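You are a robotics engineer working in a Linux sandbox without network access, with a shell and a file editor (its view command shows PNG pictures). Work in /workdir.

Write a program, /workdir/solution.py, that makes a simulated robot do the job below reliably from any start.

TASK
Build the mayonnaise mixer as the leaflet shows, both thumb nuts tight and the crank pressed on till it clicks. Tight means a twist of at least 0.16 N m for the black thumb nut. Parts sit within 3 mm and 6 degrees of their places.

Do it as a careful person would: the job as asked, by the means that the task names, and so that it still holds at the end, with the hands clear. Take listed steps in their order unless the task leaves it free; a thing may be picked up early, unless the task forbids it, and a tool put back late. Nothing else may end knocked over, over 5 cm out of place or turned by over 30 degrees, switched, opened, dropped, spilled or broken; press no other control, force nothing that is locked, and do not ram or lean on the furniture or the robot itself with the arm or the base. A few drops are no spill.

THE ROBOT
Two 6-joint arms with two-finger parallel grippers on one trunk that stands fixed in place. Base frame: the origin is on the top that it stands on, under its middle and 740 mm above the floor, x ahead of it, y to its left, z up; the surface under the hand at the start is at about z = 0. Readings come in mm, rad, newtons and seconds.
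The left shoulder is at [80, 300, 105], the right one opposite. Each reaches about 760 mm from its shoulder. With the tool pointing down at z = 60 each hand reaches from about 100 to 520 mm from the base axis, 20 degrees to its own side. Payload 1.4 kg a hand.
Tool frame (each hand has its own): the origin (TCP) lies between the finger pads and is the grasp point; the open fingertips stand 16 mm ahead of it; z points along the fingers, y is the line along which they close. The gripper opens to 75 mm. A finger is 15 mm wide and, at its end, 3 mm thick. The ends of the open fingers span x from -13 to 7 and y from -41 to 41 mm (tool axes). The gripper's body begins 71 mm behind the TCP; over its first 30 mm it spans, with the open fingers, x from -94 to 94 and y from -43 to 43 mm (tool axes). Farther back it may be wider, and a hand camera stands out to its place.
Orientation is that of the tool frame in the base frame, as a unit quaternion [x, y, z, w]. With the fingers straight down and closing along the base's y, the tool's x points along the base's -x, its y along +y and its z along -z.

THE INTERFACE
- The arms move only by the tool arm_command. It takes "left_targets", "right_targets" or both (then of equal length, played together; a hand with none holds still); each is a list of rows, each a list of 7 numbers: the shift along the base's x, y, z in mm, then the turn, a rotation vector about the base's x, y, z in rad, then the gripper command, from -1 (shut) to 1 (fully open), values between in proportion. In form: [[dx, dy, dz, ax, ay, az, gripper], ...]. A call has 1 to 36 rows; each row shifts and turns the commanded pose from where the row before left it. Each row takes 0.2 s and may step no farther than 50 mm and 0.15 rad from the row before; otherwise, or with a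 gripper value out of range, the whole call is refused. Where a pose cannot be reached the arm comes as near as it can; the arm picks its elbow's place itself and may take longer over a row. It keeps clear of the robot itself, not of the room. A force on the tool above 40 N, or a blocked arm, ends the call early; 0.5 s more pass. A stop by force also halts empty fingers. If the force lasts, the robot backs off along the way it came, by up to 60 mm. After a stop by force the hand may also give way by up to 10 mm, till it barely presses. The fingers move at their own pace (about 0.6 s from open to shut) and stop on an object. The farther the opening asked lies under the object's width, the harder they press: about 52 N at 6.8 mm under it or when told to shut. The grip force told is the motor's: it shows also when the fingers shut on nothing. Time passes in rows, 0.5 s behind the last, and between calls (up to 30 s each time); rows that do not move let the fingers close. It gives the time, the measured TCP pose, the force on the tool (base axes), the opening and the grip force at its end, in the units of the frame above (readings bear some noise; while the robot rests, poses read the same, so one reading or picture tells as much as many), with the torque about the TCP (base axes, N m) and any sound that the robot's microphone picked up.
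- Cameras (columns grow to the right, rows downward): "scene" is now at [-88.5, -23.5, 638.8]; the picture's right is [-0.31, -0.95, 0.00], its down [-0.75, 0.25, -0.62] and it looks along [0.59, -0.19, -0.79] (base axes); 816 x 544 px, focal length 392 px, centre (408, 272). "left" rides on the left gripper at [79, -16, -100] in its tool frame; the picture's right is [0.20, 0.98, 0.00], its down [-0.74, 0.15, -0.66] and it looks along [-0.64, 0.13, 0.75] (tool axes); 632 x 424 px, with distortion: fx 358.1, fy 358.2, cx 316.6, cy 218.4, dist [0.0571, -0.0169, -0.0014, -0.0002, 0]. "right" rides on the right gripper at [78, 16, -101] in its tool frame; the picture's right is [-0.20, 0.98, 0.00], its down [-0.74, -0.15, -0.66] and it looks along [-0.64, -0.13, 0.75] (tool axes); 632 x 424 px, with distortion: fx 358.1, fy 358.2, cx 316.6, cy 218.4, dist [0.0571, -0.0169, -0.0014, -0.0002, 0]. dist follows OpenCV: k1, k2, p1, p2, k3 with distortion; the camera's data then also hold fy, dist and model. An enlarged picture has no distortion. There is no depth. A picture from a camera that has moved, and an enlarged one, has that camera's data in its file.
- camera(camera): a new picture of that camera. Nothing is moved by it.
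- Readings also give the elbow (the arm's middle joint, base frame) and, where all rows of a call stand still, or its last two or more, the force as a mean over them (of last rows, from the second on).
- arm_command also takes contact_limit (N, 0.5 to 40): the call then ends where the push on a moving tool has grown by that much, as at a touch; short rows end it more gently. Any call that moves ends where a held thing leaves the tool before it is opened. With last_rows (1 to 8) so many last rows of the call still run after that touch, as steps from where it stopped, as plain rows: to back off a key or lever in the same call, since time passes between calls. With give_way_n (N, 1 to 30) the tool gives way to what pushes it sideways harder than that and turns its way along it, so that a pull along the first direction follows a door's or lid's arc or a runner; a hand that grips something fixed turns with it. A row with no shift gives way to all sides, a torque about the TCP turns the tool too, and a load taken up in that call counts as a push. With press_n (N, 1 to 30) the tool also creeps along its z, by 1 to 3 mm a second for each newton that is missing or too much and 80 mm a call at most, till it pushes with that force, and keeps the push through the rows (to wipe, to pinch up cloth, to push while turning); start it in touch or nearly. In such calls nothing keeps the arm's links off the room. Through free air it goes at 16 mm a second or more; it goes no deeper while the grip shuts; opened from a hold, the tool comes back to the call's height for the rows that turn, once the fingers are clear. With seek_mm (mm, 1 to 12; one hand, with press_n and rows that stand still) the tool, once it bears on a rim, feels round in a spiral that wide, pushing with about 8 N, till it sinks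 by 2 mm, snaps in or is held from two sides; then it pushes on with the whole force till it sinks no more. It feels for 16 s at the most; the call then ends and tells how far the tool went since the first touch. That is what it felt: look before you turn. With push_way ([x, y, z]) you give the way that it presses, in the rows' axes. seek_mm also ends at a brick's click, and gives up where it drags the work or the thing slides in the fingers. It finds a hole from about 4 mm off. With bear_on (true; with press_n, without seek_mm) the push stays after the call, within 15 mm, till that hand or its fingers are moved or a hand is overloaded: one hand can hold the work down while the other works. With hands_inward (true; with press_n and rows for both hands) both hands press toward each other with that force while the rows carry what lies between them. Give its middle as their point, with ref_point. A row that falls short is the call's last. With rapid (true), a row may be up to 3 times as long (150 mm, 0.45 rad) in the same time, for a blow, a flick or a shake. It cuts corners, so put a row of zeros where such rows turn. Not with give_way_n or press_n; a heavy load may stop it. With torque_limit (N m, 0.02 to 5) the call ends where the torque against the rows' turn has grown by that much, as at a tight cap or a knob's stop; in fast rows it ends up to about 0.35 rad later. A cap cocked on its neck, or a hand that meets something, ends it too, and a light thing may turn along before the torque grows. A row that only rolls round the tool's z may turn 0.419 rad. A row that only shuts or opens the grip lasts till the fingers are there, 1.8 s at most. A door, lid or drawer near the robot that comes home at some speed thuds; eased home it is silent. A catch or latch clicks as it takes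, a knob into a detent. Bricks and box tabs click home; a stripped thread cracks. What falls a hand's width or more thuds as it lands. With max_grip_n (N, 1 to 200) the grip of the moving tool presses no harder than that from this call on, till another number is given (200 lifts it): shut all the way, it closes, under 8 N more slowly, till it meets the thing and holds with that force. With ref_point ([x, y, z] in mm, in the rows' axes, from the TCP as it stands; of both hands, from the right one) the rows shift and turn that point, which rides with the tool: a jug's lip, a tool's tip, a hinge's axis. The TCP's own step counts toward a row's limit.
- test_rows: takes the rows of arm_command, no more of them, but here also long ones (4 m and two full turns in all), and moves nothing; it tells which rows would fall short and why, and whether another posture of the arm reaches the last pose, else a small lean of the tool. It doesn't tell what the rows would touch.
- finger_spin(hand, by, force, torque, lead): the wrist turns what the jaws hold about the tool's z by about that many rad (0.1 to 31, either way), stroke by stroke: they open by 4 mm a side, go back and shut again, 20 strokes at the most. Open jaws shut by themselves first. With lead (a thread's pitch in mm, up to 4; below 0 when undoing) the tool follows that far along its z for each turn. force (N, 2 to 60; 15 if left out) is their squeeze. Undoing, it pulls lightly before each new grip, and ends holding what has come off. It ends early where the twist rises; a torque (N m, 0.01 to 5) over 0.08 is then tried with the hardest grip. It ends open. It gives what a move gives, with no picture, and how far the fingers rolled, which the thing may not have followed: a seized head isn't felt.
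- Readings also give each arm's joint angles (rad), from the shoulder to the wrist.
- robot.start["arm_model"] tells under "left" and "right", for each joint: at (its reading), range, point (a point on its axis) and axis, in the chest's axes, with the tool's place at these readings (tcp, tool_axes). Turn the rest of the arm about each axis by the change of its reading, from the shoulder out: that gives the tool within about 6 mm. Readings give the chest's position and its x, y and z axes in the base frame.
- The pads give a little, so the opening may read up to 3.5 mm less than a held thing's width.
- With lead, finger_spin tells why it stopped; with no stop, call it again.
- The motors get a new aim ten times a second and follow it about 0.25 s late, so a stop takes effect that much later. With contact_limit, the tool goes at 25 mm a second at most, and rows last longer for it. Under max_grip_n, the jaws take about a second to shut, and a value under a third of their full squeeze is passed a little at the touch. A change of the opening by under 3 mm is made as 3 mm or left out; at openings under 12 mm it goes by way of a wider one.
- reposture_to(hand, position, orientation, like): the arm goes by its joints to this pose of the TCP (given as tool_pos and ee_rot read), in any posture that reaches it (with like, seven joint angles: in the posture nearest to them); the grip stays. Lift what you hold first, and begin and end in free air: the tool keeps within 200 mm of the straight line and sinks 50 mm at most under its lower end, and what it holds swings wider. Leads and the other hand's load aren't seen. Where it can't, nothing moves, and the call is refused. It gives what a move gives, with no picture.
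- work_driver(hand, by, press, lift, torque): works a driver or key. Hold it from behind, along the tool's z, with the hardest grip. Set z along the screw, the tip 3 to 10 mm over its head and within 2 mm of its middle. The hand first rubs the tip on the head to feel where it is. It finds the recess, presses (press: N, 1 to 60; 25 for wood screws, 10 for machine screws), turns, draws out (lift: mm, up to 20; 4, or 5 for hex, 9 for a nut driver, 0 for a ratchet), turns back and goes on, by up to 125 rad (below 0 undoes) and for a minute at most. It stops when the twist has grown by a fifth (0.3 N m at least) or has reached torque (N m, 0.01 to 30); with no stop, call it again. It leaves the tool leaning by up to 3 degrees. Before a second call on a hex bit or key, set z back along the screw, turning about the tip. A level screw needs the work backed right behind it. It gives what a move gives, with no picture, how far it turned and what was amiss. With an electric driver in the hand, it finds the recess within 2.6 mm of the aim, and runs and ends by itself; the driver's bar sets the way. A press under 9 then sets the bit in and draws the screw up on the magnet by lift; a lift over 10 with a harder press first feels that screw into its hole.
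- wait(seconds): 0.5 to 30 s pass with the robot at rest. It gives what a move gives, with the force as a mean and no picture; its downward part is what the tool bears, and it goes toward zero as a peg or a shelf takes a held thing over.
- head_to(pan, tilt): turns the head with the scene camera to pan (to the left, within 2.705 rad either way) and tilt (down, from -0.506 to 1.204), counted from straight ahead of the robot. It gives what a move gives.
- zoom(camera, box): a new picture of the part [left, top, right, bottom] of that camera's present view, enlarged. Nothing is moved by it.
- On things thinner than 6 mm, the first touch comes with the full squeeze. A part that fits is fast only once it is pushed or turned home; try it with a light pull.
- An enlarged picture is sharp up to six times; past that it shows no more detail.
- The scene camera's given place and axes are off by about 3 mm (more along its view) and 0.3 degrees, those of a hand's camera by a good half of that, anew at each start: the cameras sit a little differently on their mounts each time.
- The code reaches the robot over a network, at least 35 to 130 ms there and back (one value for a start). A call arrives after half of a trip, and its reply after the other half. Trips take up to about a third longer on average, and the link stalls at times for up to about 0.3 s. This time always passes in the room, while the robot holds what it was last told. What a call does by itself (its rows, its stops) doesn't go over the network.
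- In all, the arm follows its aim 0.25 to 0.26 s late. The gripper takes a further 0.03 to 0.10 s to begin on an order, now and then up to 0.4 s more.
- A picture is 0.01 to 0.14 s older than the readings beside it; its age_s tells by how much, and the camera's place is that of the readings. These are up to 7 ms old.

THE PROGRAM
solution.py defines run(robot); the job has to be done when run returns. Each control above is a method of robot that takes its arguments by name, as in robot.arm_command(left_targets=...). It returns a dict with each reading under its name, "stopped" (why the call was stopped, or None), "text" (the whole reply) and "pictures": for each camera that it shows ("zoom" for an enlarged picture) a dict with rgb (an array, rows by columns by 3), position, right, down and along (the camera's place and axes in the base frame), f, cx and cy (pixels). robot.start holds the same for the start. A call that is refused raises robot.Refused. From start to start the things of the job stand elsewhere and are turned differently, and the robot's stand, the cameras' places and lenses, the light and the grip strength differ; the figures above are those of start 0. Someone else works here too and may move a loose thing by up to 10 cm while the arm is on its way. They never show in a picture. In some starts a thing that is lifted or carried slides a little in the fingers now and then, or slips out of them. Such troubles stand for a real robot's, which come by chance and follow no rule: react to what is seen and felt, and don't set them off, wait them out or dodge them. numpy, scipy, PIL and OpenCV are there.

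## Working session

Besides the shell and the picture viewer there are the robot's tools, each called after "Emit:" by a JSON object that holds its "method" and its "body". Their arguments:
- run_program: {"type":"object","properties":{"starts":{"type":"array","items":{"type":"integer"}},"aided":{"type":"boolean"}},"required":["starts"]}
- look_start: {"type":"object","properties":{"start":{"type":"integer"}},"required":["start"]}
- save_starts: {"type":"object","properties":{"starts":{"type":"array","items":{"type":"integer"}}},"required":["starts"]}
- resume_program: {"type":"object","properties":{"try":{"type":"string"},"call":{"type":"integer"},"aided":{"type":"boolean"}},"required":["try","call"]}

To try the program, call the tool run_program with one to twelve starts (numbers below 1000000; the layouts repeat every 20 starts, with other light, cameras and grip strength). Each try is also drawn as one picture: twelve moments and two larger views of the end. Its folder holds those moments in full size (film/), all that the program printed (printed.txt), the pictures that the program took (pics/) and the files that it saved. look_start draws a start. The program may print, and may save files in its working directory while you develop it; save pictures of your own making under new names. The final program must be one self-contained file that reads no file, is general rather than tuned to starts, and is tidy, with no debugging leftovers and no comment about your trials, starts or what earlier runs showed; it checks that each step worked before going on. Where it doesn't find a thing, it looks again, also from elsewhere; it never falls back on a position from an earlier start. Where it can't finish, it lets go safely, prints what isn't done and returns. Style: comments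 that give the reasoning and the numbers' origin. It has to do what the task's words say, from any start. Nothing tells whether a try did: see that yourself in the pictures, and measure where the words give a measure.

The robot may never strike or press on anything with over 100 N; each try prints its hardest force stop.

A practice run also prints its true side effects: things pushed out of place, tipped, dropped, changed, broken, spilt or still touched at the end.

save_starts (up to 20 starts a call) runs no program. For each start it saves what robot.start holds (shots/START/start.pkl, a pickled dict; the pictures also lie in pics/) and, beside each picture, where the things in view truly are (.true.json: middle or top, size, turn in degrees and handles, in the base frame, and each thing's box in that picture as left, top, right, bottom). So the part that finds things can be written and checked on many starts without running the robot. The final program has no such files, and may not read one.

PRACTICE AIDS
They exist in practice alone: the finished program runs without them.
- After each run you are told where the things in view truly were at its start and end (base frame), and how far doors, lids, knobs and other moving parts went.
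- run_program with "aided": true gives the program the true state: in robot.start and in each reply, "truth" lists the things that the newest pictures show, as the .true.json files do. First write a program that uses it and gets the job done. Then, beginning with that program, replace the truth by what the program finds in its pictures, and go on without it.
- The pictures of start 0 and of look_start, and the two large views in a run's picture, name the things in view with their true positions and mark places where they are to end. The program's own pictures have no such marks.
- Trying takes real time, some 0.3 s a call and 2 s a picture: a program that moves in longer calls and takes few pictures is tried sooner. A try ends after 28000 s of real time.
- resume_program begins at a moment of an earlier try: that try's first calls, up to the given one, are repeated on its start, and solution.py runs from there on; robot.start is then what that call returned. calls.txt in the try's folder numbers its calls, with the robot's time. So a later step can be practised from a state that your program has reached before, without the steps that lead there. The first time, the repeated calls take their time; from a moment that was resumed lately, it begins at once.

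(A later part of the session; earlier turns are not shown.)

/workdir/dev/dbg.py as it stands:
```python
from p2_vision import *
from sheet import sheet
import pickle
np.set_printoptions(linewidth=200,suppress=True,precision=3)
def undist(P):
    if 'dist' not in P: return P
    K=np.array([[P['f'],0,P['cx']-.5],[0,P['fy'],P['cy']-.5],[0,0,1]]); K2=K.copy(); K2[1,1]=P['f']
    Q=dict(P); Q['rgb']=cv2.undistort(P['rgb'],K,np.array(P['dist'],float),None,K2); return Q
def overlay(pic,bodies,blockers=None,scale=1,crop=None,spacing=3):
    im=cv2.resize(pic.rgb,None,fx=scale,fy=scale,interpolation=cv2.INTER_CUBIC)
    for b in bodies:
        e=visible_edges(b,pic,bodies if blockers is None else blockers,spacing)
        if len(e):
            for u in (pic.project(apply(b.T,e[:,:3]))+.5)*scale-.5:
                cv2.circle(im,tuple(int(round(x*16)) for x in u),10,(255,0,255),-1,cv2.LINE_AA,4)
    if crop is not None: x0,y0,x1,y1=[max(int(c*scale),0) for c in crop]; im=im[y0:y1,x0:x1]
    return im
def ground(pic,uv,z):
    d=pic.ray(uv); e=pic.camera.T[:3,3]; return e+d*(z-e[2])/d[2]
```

Emit:
{"method": "resume_program", "body": {"try": "021_start3", "call": 649, "aided": true}}

```text
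start 3: the program ran to its end; ended at 1799 s after 485 calls; force stops 0; side effects: none; picture: runs/025_start3/film.png
truly, at the start (base frame, mm): mixer jar middle [424.0, 21.0, 65.0], turned -70.0 degrees; mixer bridge middle [499.0, -245.0, 26.0], turned -90.0 degrees; wire beater middle [290.0, 40.0, 76.0], turned -90.0 degrees; small gear middle [193.0, -406.0, 7.0], turned -84.0 degrees; wire beater middle [485.0, -96.0, 76.0], turned 31.0 degrees; small gear middle [271.0, -445.0, 19.0], turned 40.0 degrees; large gear middle [497.0, -410.0, 41.0], turned 131.0 degrees; gear strap middle [425.0, -245.0, 23.0], turned -90.0 degrees; oil funnel middle [435.0, -518.0, 49.0], turned 32.0 degrees; drip pin middle [500.0, -480.0, 50.0], turned -90.0 degrees; black thumb nut middle [207.0, -458.0, 8.0], turned -129.0 degrees; black thumb nut middle [410.0, -451.0, 20.0], turned 111.0 degrees; mixer crank middle [339.0, -489.0, 23.0], turned -76.0 degrees; red napkin middle [481.0, 226.0, 18.0], its own corners [[499.0, 219.0, 8.0], [533.0, 145.0, 10.0], [459.0, 111.0, 1.0], [379.0, 328.0, 1.0]], 33% lying open; blue peg tin middle [270.0, 290.0, 15.0], turned -90.0 degrees; clothes peg middle [260.0, 195.0, 6.0], turned -90.0 degrees
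truly, at the end (base frame, mm): mixer jar middle [301.0, -237.0, 79.0], turned -114.0 degrees; mixer bridge middle [289.0, -257.0, 154.0], turned -93.0 degrees; wire beater middle [300.0, -257.0, 104.0], turned -138.0 degrees; small gear middle [302.0, -219.0, 159.0], turned 11.0 degrees; wire beater middle [302.0, -219.0, 104.0], turned 44.0 degrees; small gear middle [300.0, -258.0, 159.0], turned 96.0 degrees; large gear middle [296.0, -305.0, 180.0], turned 152.0 degrees; gear strap middle [299.0, -257.0, 171.0], turned -93.0 degrees; oil funnel middle [435.0, -518.0, 49.0], turned 32.0 degrees; drip pin middle [500.0, -480.0, 50.0], turned -90.0 degrees; black thumb nut middle [294.0, -352.0, 182.0], turned 34.0 degrees; black thumb nut middle [304.0, -163.0, 182.0], turned -63.0 degrees; mixer crank middle [440.0, -4.0, 31.0], turned 12.0 degrees; red napkin middle [481.0, 226.0, 18.0], its own corners [[499.0, 219.0, 8.0], [533.0, 145.0, 10.0], [459.0, 111.0, 1.0], [379.0, 328.0, 1.0]], 33% lying open; blue peg tin middle [270.0, 290.0, 15.0], turned -90.0 degrees; clothes peg middle [260.0, 195.0, 6.0], turned -90.0 degrees
  3.8 -0.7 -3.6] {'crank': 1.02, 'large gear': 0.97, 'stand': 1.27}
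      part [ 0.8 -0.7 -0.8] [ 0.2  0.6 -0.4] at [ 312.7 -293.2  229.7]
    lined up? [ 0.1  0.8 -0.5] [-0.2 -0.1  0.5]
      trim [ 0.1  0.8 -0.5] [-0.2 -0.1  0.5]
      trim [-0.  -0.1 -0.6] [-0.2 -0.1 -0.1]
      lower 17.0 [ 0.2 -0.1] [1.5, -1.4, 2.2]
      lower 12.8 [ 2.4 -0.3] [1.7, -0.7, 2.0]
      lower 9.9 [-0.6  0.1] [-1.8, 0.3, 2.2]
      lower 8.3 [ 0.3 -0.4] [1.2, -0.5, 2.4]
      push 10 3.4 [0.4, -0.4, 1.1] head pan, tilt: [-0.45, 0.85] []
   SHORT [0.007 0.028 0.047 0.103 0.026 0.002] ["right joints allow a turn about the tool's z of: [2.618, -1.92]"]
      push 16 0.8 [1.3, -0.4, 7.8] head pan, tilt: [-0.45, 0.85] []
   SHORT [-0.001  0.038  0.068  0.137  0.031 -0.001] ["right joints allow a turn about the tool's z of: [2.618, -1.92]"]
      push 22 -3.0 [0.5, 0.6, 14.0] head pan, tilt: [-0.45, 0.85] []
   SHORT [ 0.001  0.062  0.082  0.159  0.043 -0.   ] ["right joints allow a turn about the tool's z of: [2.618, -1.92]", 'heard: snap']
   SOUND ['heard: snap']
      push 28 -7.3 [-1.2, 0.4, 20.5] heard: snap []
   SHORT [ 0.003  0.076  0.109  0.179  0.049 -0.002] ["right joints allow a turn about the tool's z of: [2.618, -1.92]"]
      push 33 -7.8 [-1.5, -0.8, 27.1] head pan, tilt: [-0.45, 0.85] []
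crank: the crank hasn't clicked
== end  call 1115  t 1761  real 1059
    look 64 sure 0.94 hand [-0.4  0.2 -0.5] offset [-0.5 -0.6  1.1  3.7 -0.5 -3.5] {'crank': 1.21, 'stand': -1.0}
      part [-3.4  0.1  2.6] [ 1.2 -2.3 -0.2] at [ 310.5 -293.8  217.5]
   SOUND ['heard: pop']
    look 65 sure 1.01 hand [-0.5  0.3 -0.6] offset [-0.2  0.   0.3  4.6  0.1 -3.6] {'crank': 1.14, 'stand': -1.0}
      part [-0.9  0.2 -0.5] [-0.6 -0.   0.1] at [430.8  -0.2  53.7]
      bring [ 1.4  0.  -5. ] [0.1 0.4 0. ]
      bring [-1.6  0.7 -3.4] [-0.1  0.4  0.2]
      bring [-0.3  0.7 -0.7] [0.2 0.2 0.1]
      trim [-0.3  0.7 -0.7] [0.2 0.2 0.1]
    look 66 sure 0.96 hand [-0.9  1.5  0. ] offset [ 0.   0.2  0.1  4.8  0.2 -3.4] {'crank': 1.2, 'stand': -1.0}
      part [-1.1  1.5  0.1] [0.1 0.  0.2] at [431.6   0.5  49.3]
      bring [  0.7  -0.7 -14.8] [ 0.   0.1 -0.1]
      bring [-0.4 -1.1 -0.9] [-0.2  0.2 -0.1]
      trim [-0.4 -1.1 -0.9] [-0.2  0.2 -0.1]
      tries [0.8, 0.91]
    look 67 sure 0.91 hand [-3.6 -2.6 -3.7] offset [ 0.2 -1.4  3.4  2.1  0.5 -3.9] {'crank': 1.13, 'stand': -1.0}
      part [ 1.1 -0.1  0.1] [-0.1 -0.3  2. ] at [433.2   0.4  30.8]
LEFT ['crank', 'funnel', 'drip pin']
```

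```bash
cd /workdir; grep -v "bring\|trim" runs/025_start3/printed.txt | cut -c1-200 | awk 'NR<=175' | sed 's/the commanded pose is now the measured one//; s/offset \[[^]]*\]//' 
```

```text
restoring /workdir/states/953.2_75.pkl 0.0
joint mismatch [0. 0. 0. 0. 0. 0.]
== left thumb nut  call 652  t 960  real 4
   stroke 20 10
    look 1 sure 0.97 hand [-1.  -0.1 -0.9]  {'left thumb nut': 1.03, 'stand': -1.0}
      part [-0.4 -0.2  0.6] [ 0.1 -0.4 -0. ] at [ 302.2 -155.   181.6]
   SHORT [ 0.024  0.055 -0.047  0.033  0.511  2.439] ["right joints allow a turn about the tool's z of: [3.491, -0.698]", 'stopped in row 3 (right hand): the torque grew by the amount asked; the comma
      stroke 0 -0.3 -0.3 [-3.1, -0.6, -0.2] 969.6 stopped in row 3 (right hand): the torque grew by the amount asked; 
   SHORT [ 0.015  0.012 -0.018  0.016  0.045  0.071] ["right joints allow a turn about the tool's z of: [1.745, -2.443]"]
   SHORT [ 0.008 -0.029  0.036 -0.036  0.052  0.085] ["right joints allow a turn about the tool's z of: [2.443, -1.92]"]
      twist 8 0.32 0.03 [3.1, 1.2, 2.9]
The left thumb nut took a twist of 0.32 N m.
    look 2 sure 1.01 hand [-0.7  0.6  1.1]  {'left thumb nut': 0.97, 'stand': 1.0}
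      part [ 0.7 -0.1 -0.7] [-0.4 -0.3  0. ] at [ 302.9 -155.   180.9]
== right thumb nut  call 675  t 992  real 32
   grasp [-3.  1. 21.] [ 0.26 -0.08 -0.96] q [-0.91 -0.28  2.46  0.73  1.42 -0.64]
    look 3 sure 0.98 hand [-0.8 -0.1 -3.3]  {'right thumb nut': 1.14, 'stand': 1.29}
      part [1.4 0.1 0.1] [ 0.1 -0.2  0.1] at [ 202.7 -453.5    8.4]
    look 4 sure 1.00 hand [-0.3  0.   1.2]  {'right thumb nut': 1.05, 'stand': -1.0}
      part [-0.   0.4  0.1] [ 0.1 -0.1  0. ] at [ 202.6 -453.     8.4]
   opening 25.3 26.6 52.5
    look 5 sure 0.98 hand [ 0.1 -0.2 -0.3]  {'right thumb nut': 1.21, 'stand': -1.0}
      part [ 0.   0.  -1.9] [0.7 0.5 0. ] at [ 206.2 -456.6   30.5]
    look 6 sure 1.03 hand [ 0.7 -0.1  1.9]  {'right thumb nut': 1.11, 'stand': 0.81}
      part [ 1.8 -0.7  0.9] [-0.5 -0.3 -0.3] at [ 306.  -344.7  215.1]
== right thumb nut carried  call 690  t 1018  real 55
    look 7 sure 1.01 hand [-0.1 -0.5  0.1]  {'right thumb nut': 1.14, 'stand': 0.99}
      part [-0.2 -0.5  0.2] [-0.1 -0.1 -0.1] at [ 302.5 -344.2  198.3]
    lined up? [-0.6 -0.1  0.7] [ 0.   0.3 -0. ]
      lower 12.8 [-0.4  0.3] [2.3, -1.0, 2.8]
      lower 11.2 [-1.6  1.4] [2.7, -1.0, 4.0]
      lower 9.8 [-2.   1.3] [1.2, 0.0, 2.2]
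      lower 5.4 [-2.   1.5] [3.1, -3.9, 3.8]
    look 8 sure 1.00 hand [-0.5  0.9  0.8]  {'right thumb nut': 0.98, 'stand': 1.24}
      part [-0.7  1.4  0.1] [ 0.1  2.2 -0. ] at [ 303.8 -345.8  187.6]
   seated [ 1.83 -1.51  5.55 -0.01  0.01  1.59] [6.04 0.01]
   stroke 19 9
    look 9 sure 1.03 hand [-0.2 -0.6 -0.4]  {'right thumb nut': 1.02, 'stand': -1.0}
      part [-0.1  0.1  0.2] [ 0.  -0.1  0. ] at [ 303.7 -345.7  187.8]
   SHORT [ 0.015  0.031 -0.017  0.025  0.04   0.09 ] ["right joints allow a turn about the tool's z of: [0.524, -3.665]"]
      stroke 0 5.8 0.08 [-2.0, 0.2, 1.2] 1053.5 None
   SHORT [ 0.015  0.03  -0.02   0.028  0.034  0.095] ["right joints allow a turn about the tool's z of: [0.524, -3.665]"]
      stroke 1 5.4 0.1 [-1.8, 0.2, 0.2] 1065.3 None
   SHORT [ 0.015  0.034 -0.027  0.035  0.034  0.095] ["right joints allow a turn about the tool's z of: [0.524, -3.665]"]
      stroke 2 5.0 0.06 [-1.2, 0.5, 0.8] 1077.4 None
   SHORT [ 0.017  0.026 -0.024  0.023  0.035  0.097] ["right joints allow a turn about the tool's z of: [0.524, -3.665]"]
      stroke 3 4.6 0.09 [-1.9, 1.4, -0.6] 1089.2 None
   SHORT [ 0.017  0.023 -0.029  0.027  0.04   0.1  ] ["right joints allow a turn about the tool's z of: [0.524, -3.665]"]
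      stroke 4 4.3 0.07 [-1.5, 0.3, 0.1] 1101.8 None
    look 10 sure 0.94 hand [ 2.5  3.  -0. ]  {'right thumb nut': 1.08, 'stand': -1.0}
      part [ 0.2  0.3 -0. ] [-0.  0. -0.] at [ 303.9 -345.4  185.9]
   SHORT [ 0.013  0.023 -0.028  0.034  0.054  0.094] ["right joints allow a turn about the tool's z of: [0.698, -3.665]"]
      stroke 5 3.8 0.05 [-1.4, 1.2, -1.0] 1114.3 None
   SHORT [ 0.015  0.02  -0.029  0.034  0.056  0.101] ["right joints allow a turn about the tool's z of: [0.698, -3.665]"]
      stroke 6 3.5 0.08 [-1.1, 0.5, -2.0] 1126.8 None
   SHORT [ 0.015  0.02  -0.024  0.033  0.056  0.101] ["right joints allow a turn about the tool's z of: [0.698, -3.665]"]
      stroke 7 3.1 0.09 [-0.5, 0.8, -1.1] 1138.7 None
   SHORT [ 0.013  0.022 -0.027  0.035  0.053  0.097] ["right joints allow a turn about the tool's z of: [0.524, -3.665]"]
      stroke 8 2.7 0.12 [-0.4, 0.6, -1.1] 1150.8 None
   SHORT [ 0.01   0.023 -0.029  0.039  0.049  0.094] ["right joints allow a turn about the tool's z of: [0.524, -3.665]"]
      stroke 9 2.3 0.09 [-0.6, 1.5, -1.4] 1162.5 None
    look 11 sure 0.97 hand [-0.3 -0.8  0.1]  {'right thumb nut': 1.11, 'stand': -1.0}
      part [-0.   0.4  0.2] [-0.1  0.1 -0. ] at [ 303.9 -345.   184.2]
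   SHORT [ 0.008  0.016 -0.027  0.034  0.035  0.088] ["right joints allow a turn about the tool's z of: [0.524, -3.665]"]
      stroke 10 2.1 0.11 [-1.0, 0.4, -1.9] 1175.1 None
   SHORT [ 0.015  0.016 -0.023  0.031  0.049  0.098] ["right joints allow a turn about the tool's z of: [0.698, -3.665]"]
      stroke 11 1.7 0.04 [-0.9, 1.1, -1.0] 1186.8 None
   SHORT [ 0.015  0.013 -0.02   0.029  0.047  0.095] ["right joints allow a turn about the tool's z of: [0.524, -3.665]"]
      stroke 12 1.4 0.12 [-1.0, 1.1, -0.3] 1199.5 None
   SHORT [ 0.012  0.014 -0.027  0.035  0.044  0.098] ["right joints allow a turn about the tool's z of: [0.524, -3.665]"]
      stroke 13 1.0 0.06 [-1.4, 1.1, -1.5] 1212.5 None
   SHORT [ 0.01   0.016 -0.023  0.035  0.044  0.095] ["right joints allow a turn about the tool's z of: [0.524, -3.665]"]
      stroke 14 0.6 0.08 [-2.6, 0.7, 0.1] 1224.8 None
    look 12 sure 0.98 hand [-0.2  0.1 -0.3]  {'right thumb nut': 1.04, 'stand': -1.0}
      part [-0.1  0.4  0.2] [ 0.  -0.1 -0. ] at [ 303.7 -344.6  182.5]
   SHORT [ 0.013  0.02  -0.028  0.038  0.047  0.101] ["right joints allow a turn about the tool's z of: [0.524, -3.665]"]
      stroke 15 0.5 0.06 [-0.8, 0.3, -0.1] 1237.7 None
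   SHORT [ 0.013  0.008 -0.022  0.032  0.044  0.099] ["right joints allow a turn about the tool's z of: [0.524, -3.665]"]
      stroke 16 0.1 0.03 [-1.6, 1.4, -2.2] 1250.1 None
   SHORT [ 0.083  0.129 -0.124  0.257  0.279  1.015] ["right joints allow a turn about the tool's z of: [1.745, -2.618]", 'stopped in row 14 (right hand): the torque grew by the amount asked; the comm
      stroke 17 0.0 -0.18 [1.7, 2.0, 0.0] 1261.7 stopped in row 14 (right hand): the torque grew by the amount asked; 
   SHORT [ 0.001 -0.02   0.025 -0.022  0.033  0.07 ] ["right joints allow a turn about the tool's z of: [2.443, -1.92]"]
      twist 7 0.32 0.05 [2.2, -2.0, 4.4]
The right thumb nut took a twist of 0.32 N m.
    look 13 sure 0.99 hand [-1.8 -2.3  0. ]  {'right thumb nut': 1.01, 'stand': 1.29}
      part [-0.2 -1.1 -0.9] [ 0.   0.1 -0. ] at [ 303.5 -345.8  181.1]
== crank  call 805  t 1284  real 438
   grasp [-2.  8. 22.] [ 0.61  0.03 -0.79] q [-1.01 -0.07  2.55  0.3   1.01  1.91]
    look 14 sure 1.04 hand [ 2.1  4.3 -1.6]  {'crank': 1.1, 'stand': -1.0}
      part [ 0.1  0.8 -0. ] [ 1.7  1.1 -0. ] at [ 337.  -483.2   22.3]
    look 15 sure 1.10 hand [ 0.1 -0.5 -0.5]  {'crank': 1.1, 'stand': -1.0}
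      part [ 0.1 -0.1  0.2] [ 0.6  0.9 -0.1] at [ 337.  -483.2   22.5]
   opening 22.3 23.4 51.8
    look 16 sure 1.10 hand [-1.  -0.9  0.6]  {'crank': 1.04, 'stand': -1.0}
      part [ 0.6 -0.4  1.1] [-0.6  0.4  0.1] at [ 338.4 -482.5   43.5]
    look 17 sure 1.05 hand [-0.4  1.5  2.4]  {'crank': 0.99, 'large gear': 1.07, 'stand': 1.28}
      part [-0.5  1.4  2.5] [-0.2  0.4 -0.2] at [ 318.8 -286.6  248.3]
== crank carried  call 824  t 1316  real 475
    look 18 sure 1.05 hand [-0.9 -0.5 -0.3]  {'crank': 0.97, 'large gear': 0.98, 'stand': 1.29}
      part [-1.1 -0.4 -0.3] [-0.1  0.  -0. ] at [ 319.4 -289.6  231.2]
    lined up? [ 1.7 -0.1 -2. ] [-0.3  0.5 -0.2]
    look 19 sure 1.05 hand [0.  0.1 0.8]  {'crank': 0.96, 'large gear': 0.96, 'stand': 1.3}
      part [0.  0.2 0.8] [-0.1 -0.1 -0.2] at [ 320.8 -289.8  228.7]
    lined up? [0.5 0.1 0.3] [-0.1 -0.1  0.3]
      lower 13.9 [-1.   0.4] [-0.4, 2.3, 2.9]
      lower 14.1 [-1.2 -0.4] [1.0, 0.8, 3.4]
      lower 13.5 [-0.8 -0.9] [1.7, 0.3, 4.6]
      seek stopped in row 2 (right hand): it sank and bears again, or is held from two sides;  ['the right tool went since the first touch: [-8.5, 1.7, -11.0]
      tries [0.81, 0.83, 0.83]
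    look 20 sure 0.96 hand [ 0.4 -1.  -0.3]  {'crank': 1.07, 'large gear': 0.61, 'stand': 1.26}
      part [ 1.4 -2.7 -0.3] [2.7 2.2 2.4] at [ 315.6 -292.   219.6]
      height 4.0
   SHORT [ 0.001  0.021  0.023  0.086 -0.089  0.031] ["right joints allow a turn about the tool's z of: [0.698, -3.84]"]
      push 10 1.2 [0.5, -2.6, 5.4] head pan, tilt: [-0.45, 0.85] []
   SHORT [-0.003  0.028  0.045  0.122 -0.155  0.025] ["right joints allow a turn about the tool's z of: [0.698, -3.84]"]
      push 16 -2.7 [2.2, -0.9, 11.1] head pan, tilt: [-0.45, 0.85] []
   SHORT [-0.004  0.047  0.067  0.16  -0.218  0.016] ["right joints allow a turn about the tool's z of: [0.698, -3.84]"]
      push 22 -5.4 [1.3, -2.5, 18.0] head pan, tilt: [-0.45, 0.85] []
   SHORT [ 0.002  0.059  0.087  0.202 -0.276  0.02 ] ["right joints allow a turn about the tool's z of: [0.698, -3.84]", 'heard: snap']
   SOUND ['heard: snap']
      push 28 -9.1 [1.0, -1.3, 22.1] heard: snap []
   SHORT [ 0.001  0.07   0.113  0.232 -0.328  0.019] ["right joints allow a turn about the tool's z of: [0.698, -3.665]"]
      push 33 -10.2 [1.2, -1.7, 28.6] head pan, tilt: [-0.45, 0.85] []
crank: the crank hasn't clicked
== crank  call 848  t 1355  real 583
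    look 21 sure 1.00 hand [-1.   0.3 -1.3]  {'crank': 1.16, 'stand': -1.0}
      part [-2.1  1.8 -1.7] [ 1.   0.3 -1. ] at [ 315.1 -288.3  216.6]
   SOUND ['heard: pop']
      tries [0.28, 0.61, 0.6, 0.59, 0.59]
    look 22 sure 0.61 hand [ 3.5 -6.2  2.2]  {'crank': 1.04, 'stand': -1.0}
      part [ 3.8 -6.6  2.8] [-2.1 -0.7 -0.5] at [ 338.3 -489.4   44.7]
      tries [0.72, 0.68, 0.72, 0.69, 0.69]
    look 23 sure 0.72 hand [-0.5  0.2 -0.2]  {'crank': 1.03, 'stand': -1.0}
      part [-0.5  0.3  0.2] [ 0.1 -0.3 -0.1] at [ 336.9 -483.3   41.5]
    look 24 sure 0.88 hand [3.6 2.2 3.4]  {'crank': 1.13, 'stand': -1.0}
      part [-0.2 -0.1 -0.4] [ 1.3 -2.   0.7] at [ 337.2 -483.4   21.2]
      tries [0.52, 1.04]
   grasp [ 0.  7. 24.] [ 0.72  0.3  -0.62] q [-0.96  0.05  2.29  0.54  0.7  -1.09]
      tries [0.57, 0.95]
    look 26 sure 0.95 hand [-4.9 -8.4 -2.1]  {'crank': 1.17, 'stand': 1.3}
      part [-0.1 -0.2 -1.4] [-1.1  1.1 -1.9] at [ 333.4 -484.6   21.7]
    look 27 sure 0.98 hand [-0.   0.2  2.6]  {'crank': 1.19, 'stand': -1.0}
      part [-0.3  0.3  0.1] [-0.2  0.1 -0.3] at [ 333.  -484.3   21.9]
   opening 23.0 23.4 52.1
    look 28 sure 0.95 hand [ 0.2 -0.1 -0.6]  {'crank': 1.25, 'stand': -1.0}
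      part [-0.3 -0.  -0.4] [-0.1 -0.1 -1.7] at [ 331.8 -482.6   38.9]
    look 29 sure 1.00 hand [ 2.2 -0.6  1.6]  {'crank': 1.23, 'stand': -1.0}
      part [ 0.7  0.  -1.7] [-0.7  1.2  1.8] at [442.2 -10.4  50.7]
crank: the right arm can't go straight there
== crank  call 897  t 1430  real 685
    look 30 sure 1.15 hand [-1.7  0.9 -2.3]  {'crank': 1.26, 'stand': -1.0}
      part [-1.9  0.6 -4. ] [-0.9  0.3 -0.3] at [441.1  -9.2  56.4]
    look 31 sure 0.95 hand [2.9 2.1 1.4]  {'crank': 1.24, 'stand': -1.0}
      part [1.6 1.8 1.6] [ 0.2 -1.4 -0.6] at [ 335.  -482.2   43.8]
    look 32 sure 0.95 hand [-0.4  1.3 -0.6]  {'crank': 1.27, 'stand': -1.0}
      part [-0.9  1.2 -0.5] [ 0.   0.  -0.5] at [ 331.1 -483.8   38.9]
    look 33 sure 0.91 hand [ 0.6  0.3 -1.4]  {'crank': 1.17, 'stand': 1.29}
      part [-1.3 -0.1 -0.5] [-0.2 -0.4  3.1] at [ 333.  -485.    21.4]
   grasp [-2.  9. 21.] [ 0.5   0.04 -0.86] q [-0.69 -0.07  2.3   0.52  1.21 -1.04]
    look 35 sure 0.98 hand [-2.1 -3.3  2.5]  {'crank': 1.16, 'stand': 1.29}
      part [0.1 1.  0.1] [1.  0.2 1.7] at [ 335.1 -486.1   20.8]
    look 36 sure 1.04 hand [1.6 1.2 1. ]  {'crank': 1.16, 'stand': -1.0}
      part [0.1 0.4 0.5] [-0.7 -0.3 -0.8] at [ 334.9 -485.6   21.5]
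   opening 22.5 23.4 51.9
    look 37 sure 1.03 hand [-1.1 -0.8 -0.5]  {'crank': 1.18, 'stand': -1.0}
      part [-0.5 -0.2 -0.7] [-0.9  1.3 -1.6] at [ 333.5 -483.4   37.8]
    look 38 sure 1.11 hand [-0.7 -1.   0.7]  {'crank': 1.12, 'stand': -1.0}
      part [-0.3 -1.1  0.3] [-1.5 -0.6 -0.3] at [440.6  -7.4  51.9]
    look 39 sure 1.03 hand [-0.2  1.4 -0.2]  {'crank': 1.15, 'stand': -1.0}
      part [ 0.2  1.6 -0. ] [ 0.3  0.4 -0. ] at [441.6  -7.1  41.5]
    look 40 sure 0.89 hand [ 0.1  0.1 -1.5]  {'crank': 1.15, 'stand': -1.0}
      part [ 3.  -0.5  0.4] [4.8 1.8 0.2] at [445.   -9.5  22.4]
== crank again  call 954  t 1521  real 788
   grasp [-2.  9. 21.] [ 0.51  0.12 -0.85] q [0.78 0.52 1.56 0.57 1.84 0.14]
    look 41 sure 1.02 hand [-1.5  3.1  0.5]  {'crank': 1.13, 'stand': -1.0}
```

```bash
cd /workdir; grep -v "bring\|trim\|SHORT\|  part \[" runs/025_start3/printed.txt | cut -c1-170 | awk 'NR>=128' | sed 's/the commanded pose is now the measured one//; s/offset \[[^]]*\]//' | head -75; grep -B8 "go straight" runs/025_start3/printed.txt | cut -c1-150; cd dev; python vl.py 25 20,21,22 3 620
```

```text
    look 50 sure 1.11 hand [-1.3  2.5 -0.3]  {'crank': 1.15, 'stand': -1.0}
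   opening 17.5 17.0 52.0
    look 51 sure 0.99 hand [-0.7 -0.1 -1.3]  {'crank': 1.09, 'stand': -1.0}
    look 52 sure 1.01 hand [ 0.2 -0.9 -0.6]  {'crank': 1.08, 'stand': -1.0}
    look 53 sure 0.99 hand [-0.8  1.4  0.2]  {'crank': 1.07, 'stand': -1.0}
    look 54 sure 0.98 hand [ 2.1 -0.6 -0.3]  {'crank': 1.19, 'stand': -1.0}
== crank again  call 1034  t 1646  real 930
   grasp [39.  9. 31.] [-0.02  0.55 -0.83] q [0.36 0.7  1.44 0.8  1.02 1.41]
      tries [0.67, 0.68, 0.67, 0.7, 0.68]
    look 55 sure 0.70 hand [-3.6 -3.5  6.9]  {'crank': 1.01, 'stand': -1.0}
    look 56 sure 0.93 hand [ 1.3 -2.8  0.4]  {'crank': 0.97, 'stand': -1.0}
   opening 16.3 17.8 52.0
      tries [0.5, 0.99]
    look 57 sure 1.02 hand [-1.3 -0.9 -1.7]  {'crank': 1.03, 'stand': -1.0}
crank: the crank can't be put in as it is held
== crank  call 1055  t 1675  real 966
crank: the right arm was stopped: stopped in row 7 (right hand): the held thing left the tool; 
== crank  call 1058  t 1678  real 969
   crank 1.03 [432.   0.  31.] 1 True
   grasp [-5.  1. 20.] [ 0.49 -0.03 -0.87] q [0.79 0.48 1.61 0.69 1.95 0.8 ]
      tries [0.76, 0.98]
    look 59 sure 0.98 hand [ 1.   6.5 -3.3]  {'crank': 1.03, 'stand': -1.0}
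    look 60 sure 1.02 hand [-2.5  2.7 -1.3]  {'crank': 1.06, 'stand': -1.0}
   opening 23.0 23.4 52.0
    look 61 sure 0.98 hand [-0.1 -0.7 -1.2]  {'crank': 1.16, 'stand': -1.0}
    look 62 sure 0.99 hand [-0.8 -0.3  3.2]  {'crank': 0.83, 'large gear': 1.04, 'stand': 1.29}
== crank carried  call 1098  t 1739  real 1023
    look 63 sure 0.98 hand [ 0.2 -0.7 -0.2]  {'crank': 1.02, 'large gear': 0.97, 'stand': 1.27}
    lined up? [ 0.1  0.8 -0.5] [-0.2 -0.1  0.5]
      lower 17.0 [ 0.2 -0.1] [1.5, -1.4, 2.2]
      lower 12.8 [ 2.4 -0.3] [1.7, -0.7, 2.0]
      lower 9.9 [-0.6  0.1] [-1.8, 0.3, 2.2]
      lower 8.3 [ 0.3 -0.4] [1.2, -0.5, 2.4]
      push 10 3.4 [0.4, -0.4, 1.1] head pan, tilt: [-0.45, 0.85] []
      push 16 0.8 [1.3, -0.4, 7.8] head pan, tilt: [-0.45, 0.85] []
      push 22 -3.0 [0.5, 0.6, 14.0] head pan, tilt: [-0.45, 0.85] []
   SOUND ['heard: snap']
      push 28 -7.3 [-1.2, 0.4, 20.5] heard: snap []
      push 33 -7.8 [-1.5, -0.8, 27.1] head pan, tilt: [-0.45, 0.85] []
crank: the crank hasn't clicked
== end  call 1115  t 1761  real 1059
    look 64 sure 0.94 hand [-0.4  0.2 -0.5]  {'crank': 1.21, 'stand': -1.0}
   SOUND ['heard: pop']
    look 65 sure 1.01 hand [-0.5  0.3 -0.6]  {'crank': 1.14, 'stand': -1.0}
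    look 66 sure 0.96 hand [-0.9  1.5  0. ]  {'crank': 1.2, 'stand': -1.0}
      tries [0.8, 0.91]
    look 67 sure 0.91 hand [-3.6 -2.6 -3.7]  {'crank': 1.13, 'stand': -1.0}
LEFT ['crank', 'funnel', 'drip pin']
      bring [-0.4  0.8  0. ] [ 0.6 -0.1 -0.3]
      trim [-0.4  0.8  0. ] [ 0.6 -0.1 -0.3]
   opening 23.0 23.4 52.1
    look 28 sure 0.95 hand [ 0.2 -0.1 -0.6] offset [-0.9 -0.   1.2  3.7 -1.4 -3.5] {'crank': 1.25, 'stand': -1.0}
      part [-0.3 -0.  -0.4] [-0.1 -0.1 -1.7] at [ 331.8 -482.6   38.9]
    look 29 sure 1.00 hand [ 2.2 -0.6  1.6] offset [-1.   0.3  0.1  4.7 -1.1 -4.3] {'crank': 1.23, 'stand': -1.0}
      part [ 0.7  0.  -1.7] [-0.7  1.2  1.8] at [442.2 -10.4  50.7]
      bring [-0.4  0.5 -2.4] [-0.4  0.4 -2.3]
crank: the right arm can't go straight there
--
    look 46 sure 0.59 hand [-1.7 -0.4  2.3] offset [ 0.4 -0.6  1.5  4.   0.6 -3.5] {'crank': 1.12, 'stand': -1.0}
      part [0.1 3.2 0.1] [-2.   3.7 -1.8] at [441.8  -6.6  22.7]
== crank again  call 986  t 1565  real 848
   grasp [ 0.  9. 22.] [-0.33  0.5  -0.8 ] q [0.36 0.86 1.21 1.25 0.95 1.41]
      tries [0.8, 0.8, 0.68, 0.71, 0.68]
    look 47 sure 0.80 hand [2.6 1.3 0.5] offset [ 0.5 -0.1  0.2  4.2  0.8 -3.5] {'crank': 1.04, 'stand': 1.04}
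      part [ 1.7  0.8 -0.8] [-1.4  5.2  0.7] at [443.3  -5.5  19.8]
      bring [ 4.5  0.1 -5.6] [-3.   5.9  1. ]
crank: the right arm can't go straight there
```

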